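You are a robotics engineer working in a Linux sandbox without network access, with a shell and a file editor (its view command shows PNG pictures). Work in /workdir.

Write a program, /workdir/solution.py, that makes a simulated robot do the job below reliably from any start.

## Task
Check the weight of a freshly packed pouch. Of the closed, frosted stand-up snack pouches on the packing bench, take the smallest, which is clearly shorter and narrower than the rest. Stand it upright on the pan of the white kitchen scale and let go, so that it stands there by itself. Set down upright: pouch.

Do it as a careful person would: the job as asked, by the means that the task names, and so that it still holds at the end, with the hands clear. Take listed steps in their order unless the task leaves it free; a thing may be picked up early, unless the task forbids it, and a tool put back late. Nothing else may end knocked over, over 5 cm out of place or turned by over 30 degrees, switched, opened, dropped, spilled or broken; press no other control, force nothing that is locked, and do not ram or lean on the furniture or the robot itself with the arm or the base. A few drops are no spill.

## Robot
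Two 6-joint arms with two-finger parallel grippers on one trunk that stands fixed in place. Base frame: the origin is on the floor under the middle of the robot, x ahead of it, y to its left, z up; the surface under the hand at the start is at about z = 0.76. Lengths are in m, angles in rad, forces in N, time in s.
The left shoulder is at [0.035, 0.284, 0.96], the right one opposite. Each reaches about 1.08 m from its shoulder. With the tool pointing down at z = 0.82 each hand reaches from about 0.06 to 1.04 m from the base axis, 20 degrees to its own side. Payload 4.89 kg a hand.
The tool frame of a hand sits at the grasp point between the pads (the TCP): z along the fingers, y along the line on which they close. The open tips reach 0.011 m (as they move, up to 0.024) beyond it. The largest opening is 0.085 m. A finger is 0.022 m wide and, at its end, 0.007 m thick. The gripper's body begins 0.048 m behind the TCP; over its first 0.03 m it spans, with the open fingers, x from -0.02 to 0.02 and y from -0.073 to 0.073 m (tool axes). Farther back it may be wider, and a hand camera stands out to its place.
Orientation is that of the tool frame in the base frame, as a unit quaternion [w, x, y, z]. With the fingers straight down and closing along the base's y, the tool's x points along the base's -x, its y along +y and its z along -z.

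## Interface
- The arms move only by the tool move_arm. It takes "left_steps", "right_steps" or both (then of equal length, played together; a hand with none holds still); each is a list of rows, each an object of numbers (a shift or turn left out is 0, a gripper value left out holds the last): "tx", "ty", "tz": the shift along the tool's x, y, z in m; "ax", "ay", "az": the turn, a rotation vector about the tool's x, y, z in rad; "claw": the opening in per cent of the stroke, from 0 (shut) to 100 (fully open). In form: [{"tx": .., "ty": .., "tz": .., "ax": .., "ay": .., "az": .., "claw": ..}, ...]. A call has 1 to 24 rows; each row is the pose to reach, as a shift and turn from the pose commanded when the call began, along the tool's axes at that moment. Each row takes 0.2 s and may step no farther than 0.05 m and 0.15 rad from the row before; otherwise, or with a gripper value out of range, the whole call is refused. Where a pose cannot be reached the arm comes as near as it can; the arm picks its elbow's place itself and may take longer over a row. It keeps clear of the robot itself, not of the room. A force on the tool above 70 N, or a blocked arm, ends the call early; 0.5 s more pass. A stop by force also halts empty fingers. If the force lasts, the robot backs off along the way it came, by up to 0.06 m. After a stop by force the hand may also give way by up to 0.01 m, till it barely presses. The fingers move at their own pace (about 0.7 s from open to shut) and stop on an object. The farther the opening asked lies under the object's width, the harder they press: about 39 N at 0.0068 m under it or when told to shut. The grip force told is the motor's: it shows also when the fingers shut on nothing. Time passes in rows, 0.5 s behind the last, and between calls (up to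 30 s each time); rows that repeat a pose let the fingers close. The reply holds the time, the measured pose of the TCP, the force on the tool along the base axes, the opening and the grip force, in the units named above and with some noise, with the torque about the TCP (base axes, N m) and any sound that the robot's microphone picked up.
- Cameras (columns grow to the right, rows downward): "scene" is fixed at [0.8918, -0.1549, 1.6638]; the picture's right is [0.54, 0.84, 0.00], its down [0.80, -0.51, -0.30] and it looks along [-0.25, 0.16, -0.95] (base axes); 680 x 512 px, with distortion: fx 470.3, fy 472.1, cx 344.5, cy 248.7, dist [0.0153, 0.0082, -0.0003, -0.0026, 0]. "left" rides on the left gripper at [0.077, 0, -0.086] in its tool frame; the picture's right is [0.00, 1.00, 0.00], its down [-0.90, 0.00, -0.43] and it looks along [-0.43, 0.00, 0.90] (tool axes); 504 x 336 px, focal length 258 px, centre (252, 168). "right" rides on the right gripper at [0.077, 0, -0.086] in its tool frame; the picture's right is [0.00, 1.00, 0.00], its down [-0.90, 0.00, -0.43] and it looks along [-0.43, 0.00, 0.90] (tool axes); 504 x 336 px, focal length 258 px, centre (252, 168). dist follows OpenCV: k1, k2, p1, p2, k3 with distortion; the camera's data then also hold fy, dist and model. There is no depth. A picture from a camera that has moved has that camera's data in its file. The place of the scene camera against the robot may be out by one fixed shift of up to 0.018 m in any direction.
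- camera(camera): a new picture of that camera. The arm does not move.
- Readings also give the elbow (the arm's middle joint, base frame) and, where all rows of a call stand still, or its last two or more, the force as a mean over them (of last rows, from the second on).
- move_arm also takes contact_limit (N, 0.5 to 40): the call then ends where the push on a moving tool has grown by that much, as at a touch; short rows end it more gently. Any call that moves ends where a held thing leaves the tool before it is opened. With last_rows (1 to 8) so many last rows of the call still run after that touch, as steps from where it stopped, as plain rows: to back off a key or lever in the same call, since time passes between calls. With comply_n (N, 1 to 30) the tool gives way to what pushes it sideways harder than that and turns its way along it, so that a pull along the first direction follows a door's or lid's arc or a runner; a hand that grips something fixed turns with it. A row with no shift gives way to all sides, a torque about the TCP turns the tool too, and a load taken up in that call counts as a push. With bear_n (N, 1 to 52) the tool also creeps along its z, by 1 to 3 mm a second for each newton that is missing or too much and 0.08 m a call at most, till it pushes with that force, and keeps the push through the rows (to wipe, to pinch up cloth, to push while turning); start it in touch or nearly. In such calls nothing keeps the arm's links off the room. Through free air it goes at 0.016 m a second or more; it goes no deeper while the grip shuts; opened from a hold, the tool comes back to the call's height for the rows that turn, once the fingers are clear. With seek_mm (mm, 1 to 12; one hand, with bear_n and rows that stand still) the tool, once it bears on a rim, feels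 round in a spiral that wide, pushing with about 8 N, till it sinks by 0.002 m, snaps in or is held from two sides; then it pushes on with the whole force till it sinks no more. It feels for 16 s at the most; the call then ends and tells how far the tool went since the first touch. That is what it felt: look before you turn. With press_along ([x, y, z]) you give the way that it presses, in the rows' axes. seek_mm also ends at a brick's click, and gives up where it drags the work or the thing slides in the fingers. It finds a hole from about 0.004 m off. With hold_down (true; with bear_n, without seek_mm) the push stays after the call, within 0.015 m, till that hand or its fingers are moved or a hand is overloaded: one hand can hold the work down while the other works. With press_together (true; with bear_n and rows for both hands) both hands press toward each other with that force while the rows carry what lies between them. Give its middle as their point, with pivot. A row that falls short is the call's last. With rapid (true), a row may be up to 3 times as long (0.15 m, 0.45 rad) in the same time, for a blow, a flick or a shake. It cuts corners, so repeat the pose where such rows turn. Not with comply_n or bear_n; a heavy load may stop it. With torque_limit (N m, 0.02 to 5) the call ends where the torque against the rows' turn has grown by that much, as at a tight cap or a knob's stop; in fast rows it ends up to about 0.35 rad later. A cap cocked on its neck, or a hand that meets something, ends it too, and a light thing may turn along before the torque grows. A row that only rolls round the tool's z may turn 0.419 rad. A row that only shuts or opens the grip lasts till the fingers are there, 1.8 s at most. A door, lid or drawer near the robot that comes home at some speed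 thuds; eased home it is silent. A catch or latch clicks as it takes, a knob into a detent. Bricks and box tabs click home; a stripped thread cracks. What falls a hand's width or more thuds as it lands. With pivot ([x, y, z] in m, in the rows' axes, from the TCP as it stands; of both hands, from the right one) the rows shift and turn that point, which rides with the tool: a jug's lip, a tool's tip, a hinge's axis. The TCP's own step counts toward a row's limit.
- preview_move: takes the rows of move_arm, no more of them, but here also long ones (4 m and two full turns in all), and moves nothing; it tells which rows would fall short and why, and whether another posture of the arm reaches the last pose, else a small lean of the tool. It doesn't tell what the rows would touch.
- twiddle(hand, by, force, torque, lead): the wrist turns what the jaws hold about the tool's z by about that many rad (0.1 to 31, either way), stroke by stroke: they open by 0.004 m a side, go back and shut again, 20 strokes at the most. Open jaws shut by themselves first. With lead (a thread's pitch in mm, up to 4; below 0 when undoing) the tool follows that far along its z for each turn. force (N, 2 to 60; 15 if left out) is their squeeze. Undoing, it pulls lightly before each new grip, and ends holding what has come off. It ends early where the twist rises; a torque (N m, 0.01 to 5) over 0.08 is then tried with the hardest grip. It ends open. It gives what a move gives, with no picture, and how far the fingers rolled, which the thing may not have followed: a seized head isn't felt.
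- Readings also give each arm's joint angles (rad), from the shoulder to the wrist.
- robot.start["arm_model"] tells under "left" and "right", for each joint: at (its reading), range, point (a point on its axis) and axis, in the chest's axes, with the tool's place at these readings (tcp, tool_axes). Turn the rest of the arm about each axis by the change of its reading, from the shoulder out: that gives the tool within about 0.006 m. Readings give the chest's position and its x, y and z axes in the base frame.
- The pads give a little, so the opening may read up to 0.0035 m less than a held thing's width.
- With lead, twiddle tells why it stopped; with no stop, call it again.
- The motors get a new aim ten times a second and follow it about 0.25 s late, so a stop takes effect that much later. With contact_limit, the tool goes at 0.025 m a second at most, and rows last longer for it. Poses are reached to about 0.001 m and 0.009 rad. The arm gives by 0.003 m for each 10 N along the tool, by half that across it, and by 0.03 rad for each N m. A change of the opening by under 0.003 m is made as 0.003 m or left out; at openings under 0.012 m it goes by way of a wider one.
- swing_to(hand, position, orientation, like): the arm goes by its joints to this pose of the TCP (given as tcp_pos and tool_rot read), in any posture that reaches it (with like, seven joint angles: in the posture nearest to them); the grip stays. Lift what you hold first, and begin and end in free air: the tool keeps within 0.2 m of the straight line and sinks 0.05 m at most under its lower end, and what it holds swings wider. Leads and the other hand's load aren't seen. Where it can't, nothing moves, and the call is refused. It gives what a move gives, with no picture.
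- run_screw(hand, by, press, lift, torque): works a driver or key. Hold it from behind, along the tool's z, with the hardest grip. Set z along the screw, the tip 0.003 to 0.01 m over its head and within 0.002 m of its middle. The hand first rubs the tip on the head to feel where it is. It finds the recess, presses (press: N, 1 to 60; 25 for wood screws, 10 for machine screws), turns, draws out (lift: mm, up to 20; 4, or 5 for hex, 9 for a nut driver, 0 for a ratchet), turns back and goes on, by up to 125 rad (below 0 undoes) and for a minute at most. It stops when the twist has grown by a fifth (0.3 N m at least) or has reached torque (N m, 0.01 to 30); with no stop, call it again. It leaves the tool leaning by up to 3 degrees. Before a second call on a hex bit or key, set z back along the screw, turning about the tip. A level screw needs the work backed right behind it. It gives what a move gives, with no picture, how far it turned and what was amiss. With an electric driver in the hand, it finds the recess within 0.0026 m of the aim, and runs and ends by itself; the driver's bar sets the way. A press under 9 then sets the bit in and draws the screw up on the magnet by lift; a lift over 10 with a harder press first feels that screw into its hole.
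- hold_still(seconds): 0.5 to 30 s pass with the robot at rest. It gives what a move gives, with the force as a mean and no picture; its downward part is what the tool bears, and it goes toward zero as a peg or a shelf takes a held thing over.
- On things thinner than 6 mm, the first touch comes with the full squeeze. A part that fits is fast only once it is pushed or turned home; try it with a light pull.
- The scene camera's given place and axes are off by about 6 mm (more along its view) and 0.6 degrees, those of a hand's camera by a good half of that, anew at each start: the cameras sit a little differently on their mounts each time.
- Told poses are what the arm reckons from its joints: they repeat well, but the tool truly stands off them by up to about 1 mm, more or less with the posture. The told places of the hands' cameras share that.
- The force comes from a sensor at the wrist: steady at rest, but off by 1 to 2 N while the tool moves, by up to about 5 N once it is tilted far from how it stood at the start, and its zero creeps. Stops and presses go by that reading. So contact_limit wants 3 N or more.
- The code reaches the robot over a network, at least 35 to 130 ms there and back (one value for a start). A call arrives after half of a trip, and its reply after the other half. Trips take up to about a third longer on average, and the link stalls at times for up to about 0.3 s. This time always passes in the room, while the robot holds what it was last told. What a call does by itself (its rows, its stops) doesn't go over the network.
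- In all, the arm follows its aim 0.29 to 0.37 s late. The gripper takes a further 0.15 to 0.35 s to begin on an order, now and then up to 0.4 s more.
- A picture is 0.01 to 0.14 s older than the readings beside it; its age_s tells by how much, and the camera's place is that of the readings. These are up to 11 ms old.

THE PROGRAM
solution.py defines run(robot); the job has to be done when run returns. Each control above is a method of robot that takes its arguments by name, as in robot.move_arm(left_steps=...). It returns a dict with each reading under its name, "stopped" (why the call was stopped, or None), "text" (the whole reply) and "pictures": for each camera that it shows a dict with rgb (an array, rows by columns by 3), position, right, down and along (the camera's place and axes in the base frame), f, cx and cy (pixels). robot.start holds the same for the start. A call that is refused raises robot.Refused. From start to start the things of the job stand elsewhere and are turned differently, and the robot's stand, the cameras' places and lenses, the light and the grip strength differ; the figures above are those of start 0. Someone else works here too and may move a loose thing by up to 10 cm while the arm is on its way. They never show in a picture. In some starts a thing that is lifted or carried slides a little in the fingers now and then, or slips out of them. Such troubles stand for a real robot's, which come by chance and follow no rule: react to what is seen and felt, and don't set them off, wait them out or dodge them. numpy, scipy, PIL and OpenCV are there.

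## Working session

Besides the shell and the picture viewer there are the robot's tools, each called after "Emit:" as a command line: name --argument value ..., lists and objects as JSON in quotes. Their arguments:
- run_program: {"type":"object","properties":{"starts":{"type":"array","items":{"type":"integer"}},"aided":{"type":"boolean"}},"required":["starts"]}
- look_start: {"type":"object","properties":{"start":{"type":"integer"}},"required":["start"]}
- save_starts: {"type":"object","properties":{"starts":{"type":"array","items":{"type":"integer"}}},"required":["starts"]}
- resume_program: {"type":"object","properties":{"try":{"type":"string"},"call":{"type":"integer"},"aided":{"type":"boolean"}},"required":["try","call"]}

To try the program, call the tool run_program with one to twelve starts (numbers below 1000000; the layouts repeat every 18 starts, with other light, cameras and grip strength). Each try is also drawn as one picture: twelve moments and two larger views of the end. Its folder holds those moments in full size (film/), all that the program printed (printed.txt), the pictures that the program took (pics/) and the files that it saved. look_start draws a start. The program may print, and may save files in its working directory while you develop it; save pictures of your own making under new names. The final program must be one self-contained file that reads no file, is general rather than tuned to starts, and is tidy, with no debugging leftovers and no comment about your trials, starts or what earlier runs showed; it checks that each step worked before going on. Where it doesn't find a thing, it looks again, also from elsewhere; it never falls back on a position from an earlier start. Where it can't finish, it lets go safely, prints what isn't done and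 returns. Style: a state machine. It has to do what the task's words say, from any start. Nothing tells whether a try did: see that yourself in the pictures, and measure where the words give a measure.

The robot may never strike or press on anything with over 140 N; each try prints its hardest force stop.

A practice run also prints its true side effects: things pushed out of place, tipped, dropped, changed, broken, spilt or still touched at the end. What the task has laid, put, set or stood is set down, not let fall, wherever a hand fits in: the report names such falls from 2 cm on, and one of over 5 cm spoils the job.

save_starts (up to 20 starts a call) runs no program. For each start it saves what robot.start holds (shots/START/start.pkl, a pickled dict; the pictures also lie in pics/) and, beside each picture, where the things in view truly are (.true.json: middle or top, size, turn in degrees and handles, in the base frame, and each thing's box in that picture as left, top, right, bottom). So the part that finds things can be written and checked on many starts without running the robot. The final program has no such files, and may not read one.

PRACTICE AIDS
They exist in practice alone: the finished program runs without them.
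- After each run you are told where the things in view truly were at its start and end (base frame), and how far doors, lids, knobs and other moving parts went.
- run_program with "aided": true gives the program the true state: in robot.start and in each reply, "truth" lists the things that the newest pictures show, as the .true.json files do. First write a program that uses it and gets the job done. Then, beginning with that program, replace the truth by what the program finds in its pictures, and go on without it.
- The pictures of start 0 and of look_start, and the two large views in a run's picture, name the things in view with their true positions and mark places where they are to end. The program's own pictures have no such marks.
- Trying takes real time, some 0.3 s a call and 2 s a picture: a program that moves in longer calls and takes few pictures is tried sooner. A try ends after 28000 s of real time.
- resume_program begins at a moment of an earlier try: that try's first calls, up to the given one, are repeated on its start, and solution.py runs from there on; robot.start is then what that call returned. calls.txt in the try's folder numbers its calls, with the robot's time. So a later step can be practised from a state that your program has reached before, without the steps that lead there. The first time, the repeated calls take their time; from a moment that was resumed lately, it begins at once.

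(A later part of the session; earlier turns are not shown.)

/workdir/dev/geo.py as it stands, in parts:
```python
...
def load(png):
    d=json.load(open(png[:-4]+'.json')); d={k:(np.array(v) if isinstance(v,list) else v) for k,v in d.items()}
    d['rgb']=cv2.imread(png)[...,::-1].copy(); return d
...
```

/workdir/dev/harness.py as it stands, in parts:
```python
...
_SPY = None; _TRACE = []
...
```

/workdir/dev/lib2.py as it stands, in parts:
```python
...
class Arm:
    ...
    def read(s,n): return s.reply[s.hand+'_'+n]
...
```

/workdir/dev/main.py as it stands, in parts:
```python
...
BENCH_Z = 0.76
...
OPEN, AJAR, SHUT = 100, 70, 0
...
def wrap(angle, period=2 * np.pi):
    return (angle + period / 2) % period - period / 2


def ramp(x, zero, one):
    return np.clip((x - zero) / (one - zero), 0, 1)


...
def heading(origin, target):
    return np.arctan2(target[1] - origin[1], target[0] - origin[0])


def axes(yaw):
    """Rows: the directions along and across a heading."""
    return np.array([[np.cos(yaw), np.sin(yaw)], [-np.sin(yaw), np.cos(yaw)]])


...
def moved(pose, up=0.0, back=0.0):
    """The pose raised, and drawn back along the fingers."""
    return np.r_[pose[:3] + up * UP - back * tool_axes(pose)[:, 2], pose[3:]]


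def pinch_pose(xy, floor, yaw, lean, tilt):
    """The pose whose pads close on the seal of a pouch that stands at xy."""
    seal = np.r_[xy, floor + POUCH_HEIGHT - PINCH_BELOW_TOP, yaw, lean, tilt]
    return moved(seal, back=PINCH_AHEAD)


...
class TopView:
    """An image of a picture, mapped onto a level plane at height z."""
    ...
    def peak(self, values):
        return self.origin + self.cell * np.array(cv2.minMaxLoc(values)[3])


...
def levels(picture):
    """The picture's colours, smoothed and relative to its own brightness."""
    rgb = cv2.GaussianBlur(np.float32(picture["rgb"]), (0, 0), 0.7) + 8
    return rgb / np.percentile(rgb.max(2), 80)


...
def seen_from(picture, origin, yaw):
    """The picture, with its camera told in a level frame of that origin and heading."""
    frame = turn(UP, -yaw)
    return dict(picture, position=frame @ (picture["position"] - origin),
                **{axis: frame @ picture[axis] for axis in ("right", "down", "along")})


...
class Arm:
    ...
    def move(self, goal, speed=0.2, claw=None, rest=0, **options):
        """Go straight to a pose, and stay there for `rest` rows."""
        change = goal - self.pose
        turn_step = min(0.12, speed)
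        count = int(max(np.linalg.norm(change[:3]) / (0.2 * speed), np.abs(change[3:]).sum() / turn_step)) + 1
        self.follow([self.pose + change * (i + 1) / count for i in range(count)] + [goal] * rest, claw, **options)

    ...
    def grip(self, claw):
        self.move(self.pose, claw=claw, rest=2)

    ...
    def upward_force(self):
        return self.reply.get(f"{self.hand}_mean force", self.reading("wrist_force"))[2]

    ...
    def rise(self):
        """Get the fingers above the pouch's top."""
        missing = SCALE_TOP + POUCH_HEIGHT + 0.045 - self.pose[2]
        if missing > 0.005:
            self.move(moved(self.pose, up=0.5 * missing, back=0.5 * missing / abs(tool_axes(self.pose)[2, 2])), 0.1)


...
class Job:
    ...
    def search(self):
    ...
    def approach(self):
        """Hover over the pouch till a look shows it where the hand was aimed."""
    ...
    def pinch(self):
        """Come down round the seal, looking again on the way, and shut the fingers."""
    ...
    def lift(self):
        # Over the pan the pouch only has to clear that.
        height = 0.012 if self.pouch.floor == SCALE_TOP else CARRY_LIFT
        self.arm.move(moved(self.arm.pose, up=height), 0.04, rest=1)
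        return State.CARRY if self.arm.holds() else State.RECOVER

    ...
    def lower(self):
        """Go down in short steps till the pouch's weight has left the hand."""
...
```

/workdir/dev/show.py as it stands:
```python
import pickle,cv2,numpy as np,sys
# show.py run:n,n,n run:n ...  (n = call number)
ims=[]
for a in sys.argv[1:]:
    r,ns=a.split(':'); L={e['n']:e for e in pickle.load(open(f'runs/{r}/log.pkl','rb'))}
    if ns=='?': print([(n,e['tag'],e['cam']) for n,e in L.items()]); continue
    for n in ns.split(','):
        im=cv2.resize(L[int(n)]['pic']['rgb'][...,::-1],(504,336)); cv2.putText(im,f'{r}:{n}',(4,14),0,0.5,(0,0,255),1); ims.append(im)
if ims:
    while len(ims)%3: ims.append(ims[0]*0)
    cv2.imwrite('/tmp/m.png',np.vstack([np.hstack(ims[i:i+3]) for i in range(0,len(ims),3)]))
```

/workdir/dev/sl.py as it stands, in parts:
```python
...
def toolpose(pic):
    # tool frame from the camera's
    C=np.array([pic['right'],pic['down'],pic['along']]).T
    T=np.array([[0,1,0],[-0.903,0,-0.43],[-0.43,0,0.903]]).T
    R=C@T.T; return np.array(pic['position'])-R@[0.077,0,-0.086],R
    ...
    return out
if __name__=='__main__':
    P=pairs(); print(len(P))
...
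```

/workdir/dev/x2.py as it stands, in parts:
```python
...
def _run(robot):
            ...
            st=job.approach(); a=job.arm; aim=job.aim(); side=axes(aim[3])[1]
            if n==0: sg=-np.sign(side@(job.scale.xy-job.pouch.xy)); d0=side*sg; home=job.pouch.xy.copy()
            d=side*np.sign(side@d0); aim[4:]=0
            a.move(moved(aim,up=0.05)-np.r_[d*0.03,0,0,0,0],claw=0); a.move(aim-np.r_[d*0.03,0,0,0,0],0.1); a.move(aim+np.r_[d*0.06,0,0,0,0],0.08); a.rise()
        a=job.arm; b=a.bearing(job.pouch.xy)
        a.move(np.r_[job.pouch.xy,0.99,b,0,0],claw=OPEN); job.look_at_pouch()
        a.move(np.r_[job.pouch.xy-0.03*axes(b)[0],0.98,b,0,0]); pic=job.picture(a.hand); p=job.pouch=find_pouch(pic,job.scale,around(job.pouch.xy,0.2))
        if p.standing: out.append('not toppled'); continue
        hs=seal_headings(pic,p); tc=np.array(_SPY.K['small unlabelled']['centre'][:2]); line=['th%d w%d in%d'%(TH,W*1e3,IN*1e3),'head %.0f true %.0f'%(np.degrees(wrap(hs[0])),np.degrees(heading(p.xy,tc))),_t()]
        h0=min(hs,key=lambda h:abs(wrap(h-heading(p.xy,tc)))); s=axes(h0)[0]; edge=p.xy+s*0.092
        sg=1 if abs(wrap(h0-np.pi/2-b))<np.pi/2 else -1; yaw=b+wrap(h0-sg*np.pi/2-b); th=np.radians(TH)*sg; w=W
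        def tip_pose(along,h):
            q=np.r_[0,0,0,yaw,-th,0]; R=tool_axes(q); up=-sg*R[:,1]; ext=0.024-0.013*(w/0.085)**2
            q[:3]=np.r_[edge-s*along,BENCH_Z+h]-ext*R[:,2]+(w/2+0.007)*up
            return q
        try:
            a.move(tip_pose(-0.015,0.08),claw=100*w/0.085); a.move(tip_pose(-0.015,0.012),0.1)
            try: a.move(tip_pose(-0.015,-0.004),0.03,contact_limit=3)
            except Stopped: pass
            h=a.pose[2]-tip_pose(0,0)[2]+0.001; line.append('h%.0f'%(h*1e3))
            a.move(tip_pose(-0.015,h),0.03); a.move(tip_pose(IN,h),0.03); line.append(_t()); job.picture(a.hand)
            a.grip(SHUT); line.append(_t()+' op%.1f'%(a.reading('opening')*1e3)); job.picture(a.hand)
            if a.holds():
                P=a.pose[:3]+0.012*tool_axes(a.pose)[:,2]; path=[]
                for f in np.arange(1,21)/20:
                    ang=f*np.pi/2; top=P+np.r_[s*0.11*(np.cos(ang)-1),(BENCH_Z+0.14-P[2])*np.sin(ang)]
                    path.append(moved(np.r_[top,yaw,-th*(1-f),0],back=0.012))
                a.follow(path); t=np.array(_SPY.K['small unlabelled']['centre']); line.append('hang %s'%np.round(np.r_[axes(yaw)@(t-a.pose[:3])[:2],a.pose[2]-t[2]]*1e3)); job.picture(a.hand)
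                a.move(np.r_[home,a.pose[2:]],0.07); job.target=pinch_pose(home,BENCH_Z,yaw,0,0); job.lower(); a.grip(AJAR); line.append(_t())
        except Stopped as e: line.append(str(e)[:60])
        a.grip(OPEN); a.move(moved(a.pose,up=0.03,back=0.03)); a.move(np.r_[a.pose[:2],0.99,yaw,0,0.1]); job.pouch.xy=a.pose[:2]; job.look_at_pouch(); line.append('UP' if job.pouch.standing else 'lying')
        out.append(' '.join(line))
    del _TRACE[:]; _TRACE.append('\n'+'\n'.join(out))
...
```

View /tmp/m.png

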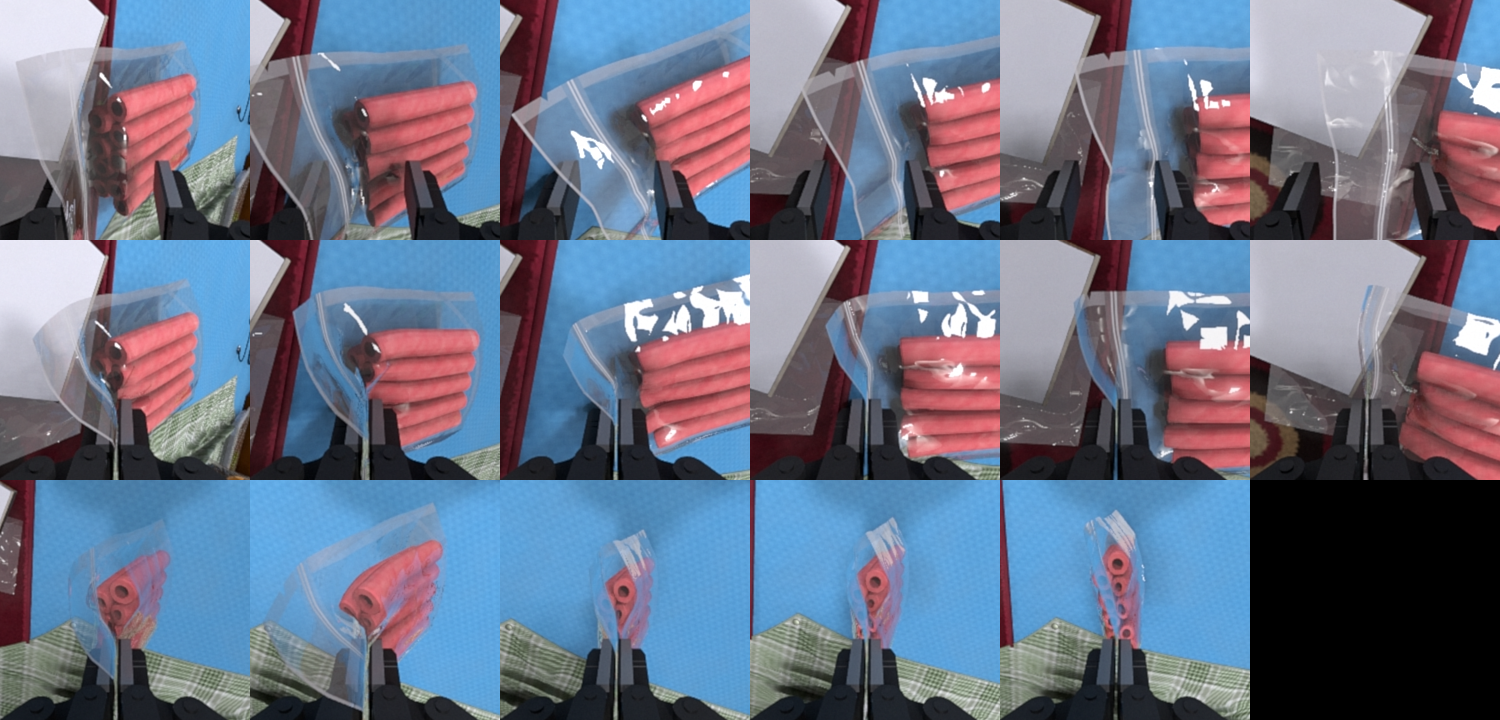

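```bash
cd /workdir; python3 - <<'E'
s=open('dev/x2.py').read()
s=s.replace("q[:3]=np.r_[edge-s*along,BENCH_Z+h]-ext*R[:,2]+(w/2+0.007)*up\n","q[:3]=np.r_[edge-s*along,BENCH_Z+h]-ext*R[:,2]+(w/2+0.007)*up\n")
s=s.replace("a.move(tip_pose(IN,h),0.03)","a.move(tip_pose(IN-(w/2+0.007)*np.cos(th),h),0.03)")
s=s.replace("job.target=pinch_pose(home,BENCH_Z,yaw,0,0); job.lower(); a.grip(AJAR)","job.target=moved(pinch_pose(home,BENCH_Z,yaw,0,0),up=-0.03); job.lower(); t=np.array(_SPY.K['small unlabelled']['centre']); line.append('down %s'%np.round(np.r_[axes(yaw)@(t-a.pose[:3])[:2],a.pose[2]-t[2],t[2]-BENCH_Z]*1e3)); a.grip(16); a.grip(AJAR)")
s=s.replace("'head %.0f true %.0f'%(np.degrees(wrap(hs[0])),np.degrees(heading(p.xy,tc))),","'head %.0f %s'%(np.degrees(wrap(hs[0])),'ok' if abs(wrap(hs[0]-heading(p.xy,tc)))<0.7 else 'WRONG'),")
s=s.replace("-0.015","-0.012")
s=s[:s.index('VARS=[')]+"VARS=[(25,.04,.036),(25,.04,.046),(35,.04,.036),(15,.04,.046),(25,.055,.036),(25,.055,.046),(35,.04,.03),(15,.055,.04)]\n"
open('dev/x2.py','w').write(s)
E
cat dev/main.py dev/harness.py dev/x2.py > solution.py
```

```text
(no output)
```

Emit:
run_program --starts '[12,4,16]' --aided true

```text
start 12: the program ran to its end; ended at 151 s after 115 calls; force stops 0; side effects: pink pouch tipped; small unlabelled pink wafer roll pouch was let fall 4 cm into its place; picture: runs/016_start12/film.png
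truly, at the start (base frame, m): small unlabelled pink wafer roll pouch middle [0.813, 0.0, 0.827], turned -168.0 degrees; kitchen scale pan top [0.58, 0.1, 0.778], turned -90.0 degrees; kitchen scale middle [0.562, 0.1, 0.769], turned -90.0 degrees; memo pad middle [0.779, -0.17, 0.764], turned -110.0 degrees; mains lead plug middle [0.737, 0.453, 0.767], turned -128.0 degrees; kitchen scale tare button middle [0.476, 0.045, 0.779], slid to -0.0 (shut 0.0, open 0.002); clear wrapper middle [0.821, -0.14, 0.76], its own corners [[0.788, -0.101, 0.76], [0.78, -0.17, 0.76], [0.855, -0.178, 0.76], [0.862, -0.109, 0.76]], 100% lying open; charging cable tip middle [0.864, 0.334, 0.763], turned -122.0 degrees; charging cable middle [0.824, 0.516, 0.763]; mains lead middle [0.834, 0.556, 0.763]; tea carton flap middle [0.927, -0.288, 0.768], turned to 52.0 degrees (shut 0.0, open 88.0)
truly, at the end (base frame, m): small unlabelled pink wafer roll pouch middle [0.794, 0.106, 0.777]; kitchen scale pan top [0.58, 0.1, 0.778], turned -90.0 degrees; clear wrapper middle [0.822, -0.14, 0.76], its own corners [[0.788, -0.101, 0.76], [0.781, -0.17, 0.76], [0.855, -0.178, 0.76], [0.862, -0.109, 0.76]], 100% lying open; memo pad middle [0.779, -0.171, 0.764], turned -113.0 degrees; kitchen scale middle [0.562, 0.1, 0.769], turned -90.0 degrees; spiral biscuit middle [1.052, -0.037, 0.791], turned 128.0 degrees; spiral biscuit middle [1.051, -0.04, 0.778], turned -111.0 degrees; spiral biscuit middle [1.078, -0.037, 0.805], turned -81.0 degrees; spiral biscuit middle [1.061, -0.021, 0.77], turned -115.0 degrees; spiral biscuit middle [1.057, -0.063, 0.777], turned 137.0 degrees; spiral biscuit middle [1.093, -0.038, 0.805], turned 59.0 degrees; charging cable tip middle [0.864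, 0.334, 0.763], turned -122.0 degrees; spiral biscuit middle [1.098, -0.053, 0.798], turned 4.0 degrees; open pouch middle [1.117, 0.236, 0.856]; spiral biscuit middle [1.091, 0.223, 0.795], turned -65.0 degrees; spiral biscuit middle [1.087, 0.266, 0.827], turned -95.0 degrees
truly, parts that move: kitchen scale tare button slides from 0 (shut) to 2 (open) mm: -0 at the start, -0 to -0 on the way, -0 at the end; tea carton flap turns from 0 (shut) to 88 (open) degrees: 52 at the start, 52 to 52 on the way, 52 at the end
TRACE sear appr [r l0 t0] <POUCH [ 22. -89. -51.]> <stopped in row 3 (right  z0.792> <POUCH [-5. 19.  0.]> <POUCH [-8. 63. 53.]> lowe appr [r l0 t0] appr [r l0 t0] <POUCH [ 20. -87. -51.]> <stopped in row 3 (right  z0.793> <POUCH [ 0. 51. 59.]> lowe appr [r l0 t0] <POUCH [ 26. -91. -52.]> <stopped in row 3 (right  z0.788> <POUCH [-11.  30.   0.]> <POUCH [-21.  65.  53.]> <POUCH [-15.   8.   0.]> lowe <stopped in row 4 (right  z0.875>   ~~~~^^^^^^
  File "solution.py", line 748, in _run
    a.move(np.r_[job.pouch.xy,0.99,b,0,0],claw=OPEN); job.look_at_pouch()
    ~~~~~~^^^^^^^^^^^^^^^^^^^^^^^^^^^^^^^^^^^^^^^^^^
  File "solution.py", line 367, in move
    self.follow([self.pose + change * (i + 1) / count for i in range(count)] + [goal] * rest, claw, **options)
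    ~~~~~~~~~~~^^^^^^^^^^^^^^^^^^^^^^^^^^^^^^^^^^^^^^^^^^^^^^^^^^^^^^^^^^^^^^^^^^^^^^^^^^^^^^^^^^^^^^^^^^^^^^^
  File "solution.py", line 382, in follow
    raise Stopped(self.reply["stopped"] or "the pose is out of reach")
<run_path>.Stopped: the pose is out of reach
 END [214.   6.  -1.]

start 4: the program ran to its end; ended at 227 s after 176 calls; force stops 0; side effects: none; picture: runs/016_start4/film.png
truly, at the start (base frame, m): small unlabelled pink wafer roll pouch middle [0.693, -0.062, 0.827], turned 129.0 degrees; kitchen scale pan top [0.698, 0.122, 0.778], turned -90.0 degrees; memo pad middle [0.729, -0.22, 0.764], turned -110.0 degrees; mains lead plug middle [0.687, 0.403, 0.767], turned -128.0 degrees; clear wrapper middle [0.771, -0.19, 0.76], its own corners [[0.738, -0.151, 0.76], [0.73, -0.22, 0.76], [0.805, -0.228, 0.76], [0.812, -0.159, 0.76]], 100% lying open; charging cable middle [0.774, 0.466, 0.763]; tea carton flap middle [0.877, -0.338, 0.768], turned to 52.0 degrees (shut 0.0, open 88.0); charging cable tip middle [0.814, 0.284, 0.763], turned -122.0 degrees; mains lead middle [0.784, 0.506, 0.763]; tea carton middle [0.943, -0.334, 0.772], turned 94.0 degrees; foil tea packet middle [0.945, -0.333, 0.77], turned 94.0 degrees; jelly cup middle [0.955, -0.264, 0.772], turned -90.0 degrees; mains lead connector middle [0.697, 0.621, 0.766], turned 90.0 degrees; kitchen scale middle [0.68, 0.122, 0.769], turned -90.0 degrees; kitchen scale tare button middle [0.594, 0.067, 0.779], slid to -0.0 (shut 0.0, open 0.002); charging cable plug middle [0.709, 0.695, 0.763], turned 113.0 degrees
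truly, at the end (base frame, m): small unlabelled pink wafer roll pouch middle [0.716, -0.057, 0.826]; kitchen scale pan top [0.698, 0.122, 0.778], turned -90.0 degrees; kitchen scale tare button middle [0.594, 0.067, 0.779], slid to -0.0 (shut 0.0, open 0.002); kitchen scale middle [0.68, 0.122, 0.769], turned -90.0 degrees; clear wrapper middle [0.771, -0.19, 0.76], its own corners [[0.738, -0.151, 0.76], [0.73, -0.22, 0.76], [0.805, -0.228, 0.76], [0.812, -0.159, 0.76]], 100% lying open; memo pad middle [0.729, -0.22, 0.764], turned -110.0 degrees; spiral biscuit middle [1.002, -0.087, 0.791], turned 128.0 degrees; spiral biscuit middle [1.001, -0.09, 0.778], turned -111.0 degrees; spiral biscuit middle [1.019, -0.061, 0.801], turned 151.0 degrees; spiral biscuit middle [1.017, -0.02, 0.784], turned -38.0 degrees; spiral biscuit middle [1.026, -0.054, 0.796], turned 114.0 degrees; spiral biscuit middle [1.007, -0.113, 0.777], turned 137.0 degrees; spiral biscuit middle [1.028, -0.087, 0.805], turned -81.0 degrees; spiral biscuit middle [1.011, -0.071, 0.77], turned -115.0 degrees; spiral biscuit middle [1.031, -0.02, 0.778], turned 174.0 degrees; spiral biscuit middle [1.039, -0.057, 0.791], turned -77.0 degrees
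truly, parts that move: tea carton flap turns from 0 (shut) to 88 (open) degrees: 52 at the start, 52 to 52 on the way, 52 at the end; kitchen scale tare button slides from 0 (shut) to 2 (open) mm: -0 at the start, -0 to -0 on the way, -0 at the end
TRACE 
th25 w40 in36 head -143 ok c[ 620 -122  775] h0 c[ 638 -108  775] c[ 644 -103  775] op1.3 stopped in row 20 (left hand): the held thing left the tool; lying
th25 w40 in46 head -149 ok c[ 630 -107  776] h0 c[659 -89 776] c[660 -89 776] op1.7 hang [ 4. 10. 76.] down [ 1.  5. 74. 66.] c[701 -54 827] UP
th35 w40 in36 head -151 ok c[ 619 -105  775] h0 c[632 -98 775] c[637 -97 778] op1.3 hang [ 8.  6. 71.] down [ 9.  2. 74. 69.] c[711 -66 827] UP
th15 w40 in46 head -157 ok c[ 623 -108  776] h1 c[648 -98 775] c[652 -95 775] op0.0 lying
th25 w55 in36 head -161 ok c[656 -95 775] h1 c[664 -91 775] c[667 -87 777] op1.7 stopped in row 11 (left hand): the held thing left the tool; lying
th25 w55 in46 head -157 ok c[662 -96 776] h1 c[677 -89 776] c[683 -88 778] op1.7 hang [-2. -6. 82.] stopped in row 3 (left hand): the held thing left the tool;  UP
th35 w40 in30 head -165 ok c[629 -91 776] h0 c[629 -90 776] c[638 -86 778] op1.7 hang [ 2.  6. 73.] down [ 4.  8. 68. 65.] c[715 -57 826] lying
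not toppled END [  18. -179.   48.]

start 16: the program ran to its end; ended at 12 s after 7 calls; force stops 0; side effects: pink pouch tipped; pink pouch was dropped, not set down; small unlabelled pink wafer roll pouch was let fall 5 cm into its place; picture: runs/016_start16/film.png
truly, at the start (base frame, m): small unlabelled pink wafer roll pouch middle [0.797, -0.03, 0.827], turned 89.0 degrees; kitchen scale pan top [0.614, 0.05, 0.778], turned -90.0 degrees; kitchen scale middle [0.596, 0.05, 0.769], turned -90.0 degrees; kitchen scale tare button middle [0.51, -0.005, 0.779], slid to -0.0 (shut 0.0, open 0.002); memo pad middle [0.779, -0.22, 0.764], turned -110.0 degrees; clear wrapper middle [0.821, -0.19, 0.76], its own corners [[0.788, -0.151, 0.76], [0.78, -0.22, 0.76], [0.855, -0.228, 0.76], [0.862, -0.159, 0.76]], 100% lying open; charging cable tip middle [0.864, 0.284, 0.763], turned -122.0 degrees
truly, at the end (base frame, m): small unlabelled pink wafer roll pouch middle [0.888, -0.031, 0.776]; kitchen scale pan top [0.614, 0.05, 0.778], turned -90.0 degrees; clear wrapper middle [0.821, -0.19, 0.76], its own corners [[0.788, -0.151, 0.76], [0.78, -0.22, 0.76], [0.855, -0.228, 0.76], [0.862, -0.159, 0.76]], 100% lying open; spiral biscuit middle [1.052, -0.087, 0.791], turned 128.0 degrees; spiral biscuit middle [1.055, -0.036, 0.78], turned 79.0 degrees; spiral biscuit middle [1.051, -0.09, 0.778], turned -111.0 degrees; spiral biscuit middle [1.069, -0.061, 0.801], turned 151.0 degrees; spiral biscuit middle [1.067, -0.02, 0.784], turned -38.0 degrees; memo pad middle [0.779, -0.22, 0.764], turned -110.0 degrees; spiral biscuit middle [1.076, -0.054, 0.796], turned 114.0 degrees; spiral biscuit middle [1.061, -0.071, 0.77],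 turned -115.0 degrees; spiral biscuit middle [1.078, -0.087, 0.805], turned -81.0 degrees; spiral biscuit middle [1.057, -0.113, 0.777], turned 137.0 degrees; spiral biscuit middle [1.072, -0.046, 0.773], turned -18.0 degrees; spiral biscuit middle [1.081, -0.02, 0.778], turned 174.0 degrees; spiral biscuit middle [1.089, -0.057, 0.791], turned -77.0 degrees
truly, parts that move: kitchen scale tare button slides from 0 (shut) to 2 (open) mm: -0 at the start, -0 to -0 on the way, -0 at the end
TRACE sear appr [l l0 t0] <POUCH [ 91.  -1. -51.]> im+np.r_[d*0.06,0,0,0,0],0.08); a.rise()
                                                                                                    ~~~~~~^^^^^^^^^^^^^^^^^^^^^^^^^^^^^^^^
  File "solution.py", line 367, in move
    self.follow([self.pose + change * (i + 1) / count for i in range(count)] + [goal] * rest, claw, **options)
    ~~~~~~~~~~~^^^^^^^^^^^^^^^^^^^^^^^^^^^^^^^^^^^^^^^^^^^^^^^^^^^^^^^^^^^^^^^^^^^^^^^^^^^^^^^^^^^^^^^^^^^^^^^
  File "solution.py", line 382, in follow
    raise Stopped(self.reply["stopped"] or "the pose is out of reach")
<run_path>.Stopped: the pose is out of reach
 END [274. -81.  -2.]
```

```bash
cd /workdir; grep -n "LYING" runs/016_start4/trace.txt | tail -3; grep -B3 "LYING.*0.826" runs/016_start4/trace.txt | cut -c1-150; grep -E "op 0.01[2-6]|op 0.0[56]" -B1 runs/016_start12/trace.txt | cut -c1-140 | tail -16; python3 dev/show.py 016_start4:? | tail -c 300
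```

```text
135:  pouch: [ 0.684 -0.084] yaw 23 floor 0.760 LYING 0.88 err [25.  2.] true [0.662, -0.096, 0.776]
162:  pouch: [ 0.653 -0.082] yaw 13 floor 0.760 LYING 0.95 err [26.  3.] true [0.629, -0.091, 0.776]
164:  pouch: [ 0.653 -0.082] yaw 15 floor 0.760 LYING 0.92 err [26.  3.] true [0.629, -0.091, 0.776]
  30 t=41.4 r [8.167e-01 2.000e-04 8.888e-01] op 0.0011 g 29 F [0.42, 0.17, 1.18] pouch [0.818, 0.01, 0.823] rel [3. 9.] below 66 
  31 t=43.0 r [8.166e-01 3.000e-04 8.887e-01] op 0.0141 g 0 F [0.41, 0.2, 0.93] pouch [0.817, 0.011, 0.823] rel [ 2. 10.] below 66 
  32 t=45.1 r [8.166e-01 3.000e-04 8.887e-01] op 0.0597 g 0 F [0.42, 0.28, 0.82] pouch [0.819, 0.007, 0.824] rel [4. 6.] below 65 
--
  72 t=94.4 r [ 8.166e-01 -3.000e-04  8.973e-01] op 0.0011 g 30 F [0.37, 0.12, 1.33] pouch [0.826, 0.001, 0.825] rel [ 9. -1.] below 72 
  73 t=95.9 r [ 8.166e-01 -3.000e-04  8.973e-01] op 0.0141 g 0 F [0.34, 0.04, 0.64] pouch [0.828, 0.002, 0.828] rel [12. -0.] below 69 
  74 t=98.0 r [ 8.166e-01 -2.000e-04  8.973e-01] op 0.0600 g 0 F [0.24, 0.02, 0.45] pouch [0.837, -0.001, 0.827] rel [20. -5.] below 70 
ach', 'left'), (133, 'approach', 'left'), (139, 'lower', 'left'), (141, 'approach', 'left'), (147, 'approach', 'left'), (149, 'approach', 'left'), (155, 'approach', 'left'), (157, 'approach', 'left'), (159, 'approach', 'left'), (172, 'lower', 'left'), (174, 'lower', 'left'), (176, 'lower', 'left')]
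```

```bash
cd /workdir; tail -8 runs/016_start4/trace.txt | cut -c1-150; sed -n '166,190p' runs/016_start4/trace.txt | grep -v "^  1[0-9][0-9] t" | cut -c1-150;  tail -22 runs/016_start12/trace.txt | cut -c1-140 | head -14; python3 dev/show.py 016_start4:157,159,172
```

```text
  171 t=223.5 l [ 0.6963 -0.0587  0.9891] op 0.0851 g 0 F [0.5, -0.1, -0.4] pouch [0.716, -0.057, 0.826] rel [ 3. 19.] below 163 
  scale: none left
  pouch: none
  173 t=225.9 l [ 0.6964 -0.059   0.9892] op 0.0851 g 0 F [0.5, -0.5, -0.2] pouch [0.716, -0.057, 0.826] rel [14. 13.] below 163 
  scale: none left
  pouch: [ 0.711 -0.052] yaw 110 floor 0.760 standing 0.44 err [6. 3.] true [0.716, -0.057, 0.826]
  175 t=226.9 l [ 0.6877 -0.0341  0.9792] op 0.0851 g 0 F [0.0, -0.4, -0.5] pouch [0.716, -0.057, 0.826] rel [36. -1.] below 153 
  pouch: [ 0.71  -0.051] yaw 111 floor 0.760 standing 0.41 err [8. 3.] true [0.716, -0.057, 0.826]
STATE lower
  scale: none left
  pouch: none
  scale: none left
  pouch: [ 0.711 -0.052] yaw 110 floor 0.760 standing 0.44 err [6. 3.] true [0.716, -0.057, 0.826]
  109 t=143.2 r [8.177e-01 5.000e-04 8.784e-01] op 0.0004 g 27 F [0.75, -0.02, 0.79] pouch [0.82, 0.017, 0.82] rel [ 7. 15.] below 58 
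  110 t=145.0 r [8.174e-01 3.000e-04 8.746e-01] op 0.0000 g 29 F [0.7, 0.46, 0.52] pouch [0.824, 0.023, 0.82] rel [13. 20.] below 55 stopped
  111 t=147.1 r [8.174e-01 4.000e-04 8.746e-01] op 0.0851 g 0 F [0.46, 0.51, 0.03] pouch [0.794, 0.106, 0.777] rel [  9. 108.] below 98 
  112 t=148.4 r [8.173e-01 6.000e-04 9.346e-01] op 0.0851 g 0 F [0.1, -0.3, 0.5] pouch [0.794, 0.106, 0.777] rel [  9. 108.] below 158 
  113 t=149.5 r [8.172e-01 2.000e-04 9.902e-01] op 0.0851 g 0 F [0.8, 0.4, -0.2] pouch [0.794, 0.106, 0.777] rel [  8. 108.] below 213 
  scale: none right
  pouch: [0.804 0.079] yaw 115 floor 0.760 LYING 0.96 err [-29.   2.] true [0.794, 0.106, 0.777]
  115 t=151.2 r [0.8064 0.0616 0.9893] op 0.0851 g 0 F [0.1, 0.4, 0.2] pouch [0.794, 0.106, 0.777] rel [12. 45.] below 212 
Traceback (most recent call last):
  File "solution.py", line 729, in run
    try: _run(_SPY)
         ~~~~^^^^^^
  File "solution.py", line 748, in _run
    a.move(np.r_[job.pouch.xy,0.99,b,0,0],claw=OPEN); job.look_at_pouch()
```

View /tmp/m.png

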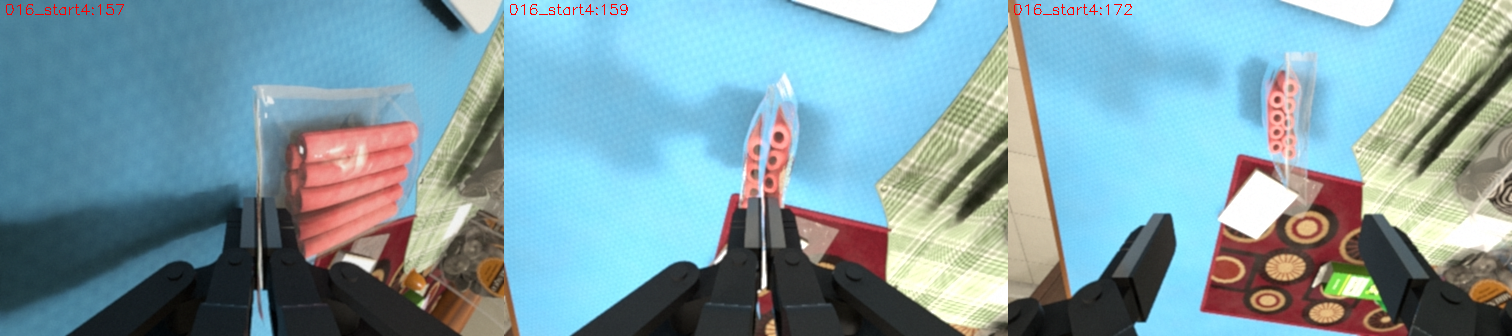

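```bash
cd /workdir; cat > dev/sl3.py <<'E'
import sys; sys.path.insert(0,'dev')
from sl import *
import time
def held():
    out=[]
    for f in sorted(glob.glob('runs/01[0-9]*/log.pkl')+glob.glob('runs/0[2-9]*/log.pkl')):
        L={e['n']:e for e in pickle.load(open(f,'rb'))}
        tr=open(f.replace('log.pkl','trace.txt')).read()
        op={int(m[1]):(float(m[3]),m[2]) for m in re.finditer(r'^  (\d+) t=\S+ (.).*? op ([\d.]+)',tr,re.M)}
        for n,e in L.items():
            o,h=op.get(n-1,(1,''))
            if e['cam'][0]!=h or o>0.01 or o==0 or not e['pouch']: continue
            p,R=toolpose(e['pic']); yaw,lean,tilt=(Rotation.from_matrix(R)*Rotation.from_matrix(M.DOWN)).as_euler('ZXY')*(1,1,-1)
            if p[2]<0.86 or abs(lean)>0.25: continue
            d=np.array(e['pouch']['centre'])-p
            out.append((f[5:-8]+':%d'%n,e['pic'],np.r_[p,yaw,lean,tilt],np.r_[M.axes(yaw)@d[:2],-d[2]]*1e3))
    return out
PITCH=0.0148
def hang(picture,pose,hole=0.0037,hw=1.5,x1=0.004,blur=6):
    red,green,_=np.moveaxis(M.levels(picture),2,0)
    f=np.clip(red-green,0,None); f=f-cv2.GaussianBlur(f,(0,0),blur)
    local=M.seen_from(picture,pose[:3],pose[3]); cell=0.0005
    x,y=np.meshgrid(np.arange(-0.042,x1,cell),np.arange(-0.016,0.0161,cell))
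    r=np.min([np.hypot(x-k*PITCH/2,y-(-1)**k*0.43*PITCH) for k in range(-4,5)],axis=0)
    t=np.float32(M.ramp(r,PITCH/2,PITCH/2-0.001)-hw*M.ramp(r,hole+0.0005,hole-0.0005)); best=(-1,)
    for d in np.arange(0.02,0.09,0.002):
        v=M.TopView(local,f,-d,np.array([[-0.075,-0.04],[0.025,0.04]]),cell)
        for s in (1,-1):
            m=cv2.matchTemplate(v.map,t[::s],cv2.TM_CCOEFF_NORMED)
            best=max(best,(m.max(),d,*(v.peak(m)+(0.042,0.016))))
    return best
if __name__=='__main__':
    H=held(); print(len(H))
    for kw in (dict(),dict(hw=2.2),dict(x1=-0.004),dict(hw=2.2,x1=-0.004,blur=4)):
        t0=time.time(); R=np.array([hang(h[1],h[2],**kw) for h in H]); T=np.array([h[3] for h in H]); E=np.c_[R[:,2:]*1e3,R[:,1]*1e3]-T
        med=np.median(E,0); A=abs(E-med)
        print(kw,'%.2fs'%((time.time()-t0)/len(H)),'corr',np.percentile(R[:,0],[0,5,25,50]).round(2),'median',med.round(1),'abs 50/90/97/100',np.percentile(A,[50,90,97,100],axis=0).T.round(0).tolist())
        print('   ',[(H[i][0],T[i].round().tolist(),E[i].round().tolist(),round(R[i,0],2)) for i in np.argsort(-A[:,2])[:5]])
E
python3 dev/sl3.py
```

```text
170
{} 0.06s corr [0.26 0.32 0.37 0.43] median [  5.8   1.  -12.3] abs 50/90/97/100 [[5.0, 14.0, 23.0, 40.0], [3.0, 7.0, 10.0, 16.0], [4.0, 8.0, 24.0, 48.0]]
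    [('015_start12:50', [-10.0, 7.0, 32.0], [9.0, -1.0, 36.0], np.float64(0.29)), ('011_start5:16', [1.0, -1.0, 57.0], [-8.0, -10.0, 31.0], np.float64(0.3)), ('010_start14:15', [23.0, 0.0, 68.0], [-33.0, 3.0, -48.0], np.float64(0.3)), ('012_start5:98', [4.0, -1.0, 60.0], [-13.0, -2.0, 18.0], np.float64(0.35)), ('012_start5:108', [7.0, -1.0, 60.0], [-8.0, -5.0, 16.0], np.float64(0.33))]
{'hw': 2.2} 0.06s corr [0.26 0.3  0.34 0.37] median [  6.2   1.1 -11.8] abs 50/90/97/100 [[5.0, 18.0, 25.0, 37.0], [4.0, 11.0, 13.0, 16.0], [4.0, 15.0, 35.0, 43.0]]
    [('011_start5:16', [1.0, -1.0, 57.0], [-8.0, -10.0, 31.0], np.float64(0.3)), ('012_start11:184', [3.0, 0.0, 61.0], [-10.0, -2.0, 27.0], np.float64(0.32)), ('012_start5:145', [8.0, -0.0, 63.0], [1.0, -9.0, 25.0], np.float64(0.34)), ('012_start5:150', [9.0, -2.0, 63.0], [1.0, -8.0, 25.0], np.float64(0.33)), ('010_start12:15', [6.0, -2.0, 62.0], [-11.0, -1.0, 24.0], np.float64(0.32))]
{'x1': -0.004} 0.06s corr [0.3  0.35 0.4  0.44] median [  2.3   1.2 -12. ] abs 50/90/97/100 [[5.0, 16.0, 23.0, 27.0], [3.0, 9.0, 11.0, 17.0], [4.0, 10.0, 33.0, 68.0]]
    [('015_start12:50', [-10.0, 7.0, 32.0], [16.0, -3.0, 56.0], np.float64(0.32)), ('011_start5:11', [1.0, -0.0, 56.0], [7.0, -12.0, 32.0], np.float64(0.36)), ('011_start5:16', [1.0, -1.0, 57.0], [7.0, -10.0, 31.0], np.float64(0.34)), ('012_start5:145', [8.0, -0.0, 63.0], [9.0, -9.0, 25.0], np.float64(0.36)), ('012_start5:150', [9.0, -2.0, 63.0], [9.0, -9.0, 25.0], np.float64(0.36))]
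{'hw': 2.2, 'x1': -0.004, 'blur': 4} 0.06s corr [0.3  0.34 0.39 0.42] median [  2.5   1.7 -10.9] abs 50/90/97/100 [[6.0, 20.0, 29.0, 40.0], [3.0, 9.0, 13.0, 32.0], [4.0, 13.0, 36.0, 60.0]]
    [('015_start12:186', [-6.0, 10.0, 39.0], [-26.0, -27.0, 49.0], np.float64(1.0)), ('015_start12:22', [-4.0, 4.0, 48.0], [-29.0, -25.0, 38.0], np.float64(1.0)), ('015_start12:50', [-10.0, 7.0, 32.0], [16.0, -1.0, 34.0], np.float64(0.31)), ('011_start5:11', [1.0, -0.0, 56.0], [7.0, -12.0, 32.0], np.float64(0.35)), ('011_start5:16', [1.0, -1.0, 57.0], [7.0, -10.0, 31.0], np.float64(0.34))]
```

```bash
cd /workdir; cat > dev/sl4.py <<'E'
import sys; sys.path.insert(0,'dev')
from sl3 import *
H=held(); tiles=[]
for h in H[3::14][:12]:
    n,pic,pose,T=h; local=M.seen_from(pic,pose[:3],pose[3]); c=T[:2]/1e3
    a=np.array([[-0.055,-0.025],[0.01,0.025]])+c
    im=np.dstack([M.TopView(local,pic['rgb'][...,k],-(T[2]-14)/1e3,a,0.00025).map for k in (2,1,0)]).astype(np.uint8).copy()
    for k in range(-4,1): cv2.circle(im,(int((0.055+k*PITCH/2)*4000),int((0.025+(-1)**k*0.43*PITCH)*4000)),3,(0,255,255),-1)
    cv2.putText(im,n,(2,12),0,0.4,(0,0,0),1); tiles.append(im[:200,:250])
cv2.imwrite('/tmp/m.png',np.vstack([np.hstack(tiles[:6]),np.hstack(tiles[6:12])]))
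E
python3 dev/sl4.py
```

```text
(no output)
```

View /tmp/m.png

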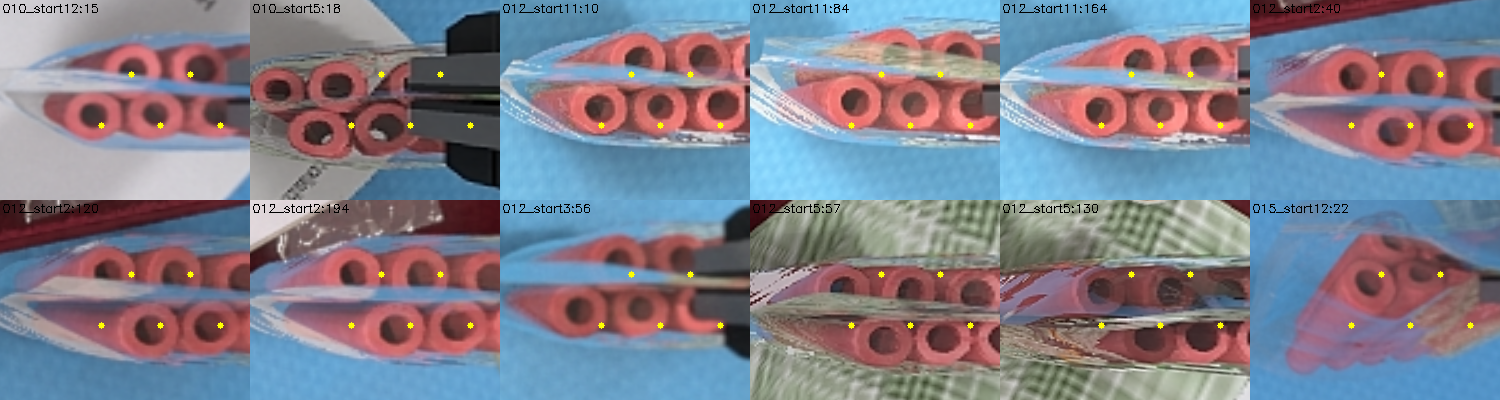

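```bash
cd /workdir; cat > dev/x3.py <<'E'

def _run(robot):
    job=Job(robot); job.search(); job.approach(); job.pinch(); a=job.arm; z0=a.pose[2]; job.lift(); out=[]
    for rep in range(2):
        A,B,C,Z=[],[],[],[]
        for k in range(13):
            a.move(moved(a.pose,up=-0.003),0.02,rest=3); A.append(a.upward_force())
            r=robot.hold_still(seconds=1.0); B.append(r[a.hand+'_mean force'][2])
            r=robot.hold_still(seconds=3.0); C.append(r[a.hand+'_mean force'][2]); Z.append(_SPY.K['small unlabelled']['centre'][2])
        for v in (A,B,C): out.append(' '.join('%5.2f'%x for x in v))
        out.append(' '.join('%5d'%(x*1e3) for x in Z))
        a.move(moved(a.pose,up=0.039),0.04)
    a.move(moved(a.pose,up=-0.033),0.04); a.grip(AJAR); a.rise()
    del _TRACE[:]; _TRACE.append('\n'+'\n'.join(out))
E
cat dev/main.py dev/harness.py dev/x3.py > solution.py
```

```text
(no output)
```

Emit:
run_program --starts '[6,10]' --aided true

```text
start 6: the program ran to its end; ended at 195 s after 93 calls; force stops 0; side effects: none; picture: runs/017_start6/film.png
truly, at the start (base frame, m): small unlabelled pink wafer roll pouch middle [0.777, -0.033, 0.827], turned 76.0 degrees; kitchen scale pan top [0.698, 0.149, 0.778], turned -90.0 degrees; kitchen scale tare button middle [0.594, 0.094, 0.779], slid to -0.0 (shut 0.0, open 0.002); kitchen scale middle [0.68, 0.149, 0.769], turned -90.0 degrees; mains lead plug middle [0.687, 0.403, 0.767], turned -128.0 degrees; memo pad middle [0.729, -0.22, 0.764], turned -110.0 degrees; clear wrapper middle [0.771, -0.19, 0.76], its own corners [[0.738, -0.151, 0.76], [0.73, -0.22, 0.76], [0.805, -0.228, 0.76], [0.812, -0.159, 0.76]], 100% lying open; charging cable tip middle [0.814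, 0.284, 0.763], turned -122.0 degrees; charging cable middle [0.774, 0.466, 0.763]; mains lead middle [0.784, 0.506, 0.763]; mains lead connector middle [0.697, 0.621, 0.766], turned 90.0 degrees
truly, at the end (base frame, m): small unlabelled pink wafer roll pouch middle [0.767, -0.083, 0.827]; kitchen scale pan top [0.698, 0.149, 0.778], turned -90.0 degrees; kitchen scale middle [0.68, 0.149, 0.769], turned -90.0 degrees; kitchen scale tare button middle [0.594, 0.094, 0.779], slid to -0.0 (shut 0.0, open 0.002); spiral biscuit middle [1.002, -0.087, 0.791], turned 128.0 degrees; spiral biscuit middle [1.019, -0.061, 0.801], turned 151.0 degrees; spiral biscuit middle [1.005, -0.036, 0.78], turned 79.0 degrees; spiral biscuit middle [1.001, -0.09, 0.778], turned -111.0 degrees; spiral biscuit middle [1.026, -0.054, 0.796], turned 114.0 degrees; spiral biscuit middle [1.017, -0.02, 0.784], turned -38.0 degrees; spiral biscuit middle [1.028, -0.087, 0.805], turned -81.0 degrees; spiral biscuit middle [1.007, -0.113, 0.777], turned 137.0 degrees; spiral biscuit middle [1.011, -0.071, 0.77], turned -115.0 degrees; spiral biscuit middle [1.022, -0.046, 0.773], turned -18.0 degrees; spiral biscuit middle [1.039, -0.057, 0.791], turned -77.0 degrees; spiral biscuit middle [1.031, -0.02, 0.778], turned 174.0 degrees
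truly, parts that move: kitchen scale tare button slides from 0 (shut) to 2 (open) mm: -0 at the start, -0 to -0 on the way, -0 at the end
TRACE 
-0.70 -0.37 -0.71 -0.32 -0.64 -0.58 -0.40 -0.75 -0.36 -1.15 -0.41  0.52  0.62
-0.62 -0.33 -0.68 -0.27 -0.61 -0.47 -0.38 -0.76 -0.24 -1.08 -0.38  0.47  0.62
-0.63 -0.38 -0.67 -0.26 -0.65 -0.48 -0.41 -0.78 -0.30 -0.79 -0.42  0.31  0.45
  856   851   848   847   846   840   840   838   834   828   827   826   827
-1.39 -1.17 -1.69 -1.40 -0.78 -1.01 -0.87 -1.00 -0.19  0.23  0.26 -0.16  0.52
-1.32 -1.12 -1.70 -1.32 -0.79 -0.95 -0.96 -0.96 -0.20  0.26  0.20 -0.05  0.60
-1.33 -1.08 -1.65 -1.34 -0.78 -0.88 -1.07 -0.86 -0.32  0.39  0.11 -0.07  0.43
  858   855   852   845   840   835   837   833   832   829   829   827   826 END [  69. -232.   49.]

start 10: the program ran to its end; ended at 198 s after 93 calls; force stops 0; side effects: none; picture: runs/017_start10/film.png
truly, at the start (base frame, m): small unlabelled pink wafer roll pouch middle [0.801, 0.096, 0.828], turned 7.0 degrees; kitchen scale pan top [0.698, 0.233, 0.778], turned -90.0 degrees; memo pad middle [0.729, -0.17, 0.764], turned -110.0 degrees; kitchen scale tare button middle [0.594, 0.178, 0.779], slid to -0.0 (shut 0.0, open 0.002); clear wrapper middle [0.771, -0.14, 0.76], its own corners [[0.738, -0.101, 0.76], [0.73, -0.17, 0.76], [0.805, -0.178, 0.76], [0.812, -0.109, 0.76]], 100% lying open; mains lead plug middle [0.687, 0.453, 0.767], turned -128.0 degrees; kitchen scale middle [0.68, 0.233, 0.769], turned -90.0 degrees; charging cable middle [0.774, 0.516, 0.763]
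truly, at the end (base frame, m): small unlabelled pink wafer roll pouch middle [0.789, 0.097, 0.827]; kitchen scale pan top [0.698, 0.233, 0.778], turned -90.0 degrees; kitchen scale middle [0.68, 0.233, 0.769], turned -90.0 degrees; spiral biscuit middle [1.005, 0.014, 0.78], turned 79.0 degrees; spiral biscuit middle [1.017, 0.03, 0.784], turned -38.0 degrees; spiral biscuit middle [1.019, -0.011, 0.801], turned 151.0 degrees; spiral biscuit middle [1.002, -0.037, 0.791], turned 128.0 degrees; spiral biscuit middle [1.026, -0.004, 0.796], turned 114.0 degrees; spiral biscuit middle [1.031, 0.03, 0.778], turned 174.0 degrees; spiral biscuit middle [1.001, -0.04, 0.778], turned -111.0 degrees; spiral biscuit middle [1.022, 0.004, 0.773], turned -18.0 degrees; charging cable tip middle [0.814, 0.334, 0.763], turned -122.0 degrees; spiral biscuit middle [1.028, -0.037, 0.805], turned -81.0 degrees; spiral biscuit middle [1.024, -0.013, 0.782], turned 90.0 degrees; spiral biscuit middle [1.011, -0.021, 0.77], turned -115.0 degrees; spiral biscuit middle [1.049, 0.021, 0.795], turned -74.0 degrees
truly, parts that move: kitchen scale tare button slides from 0 (shut) to 2 (open) mm: -0 at the start, -0 to -0 on the way, -0 at the end
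TRACE 
-0.51 -0.38 -0.55 -0.75 -0.47 -0.43  0.38  0.64  0.32  0.51  0.93  1.11  1.26
-0.44 -0.40 -0.54 -0.67 -0.39 -0.39  0.38  0.71  0.36  0.60  0.92  0.99  1.26
-0.45 -0.42 -0.50 -0.67 -0.42 -0.30  0.34  0.72  0.22  0.66  0.91  1.01  1.18
  861   858   855   846   841   836   833   832   832   830   827   826   824
-0.64 -0.64 -0.66 -0.50 -0.65 -0.68 -0.86 -0.26  0.01  0.26  0.77  0.61  1.21
-0.61 -0.60 -0.66 -0.51 -0.61 -0.63 -0.77 -0.25  0.09  0.33  0.80  0.50  1.28
-0.60 -0.60 -0.66 -0.55 -0.61 -0.60 -0.72 -0.27  0.15  0.36  0.88  0.52  1.22
  847   843   840   838   835   832   830   829   826   825   824   824   823 END [  91. -136.   49.]
```

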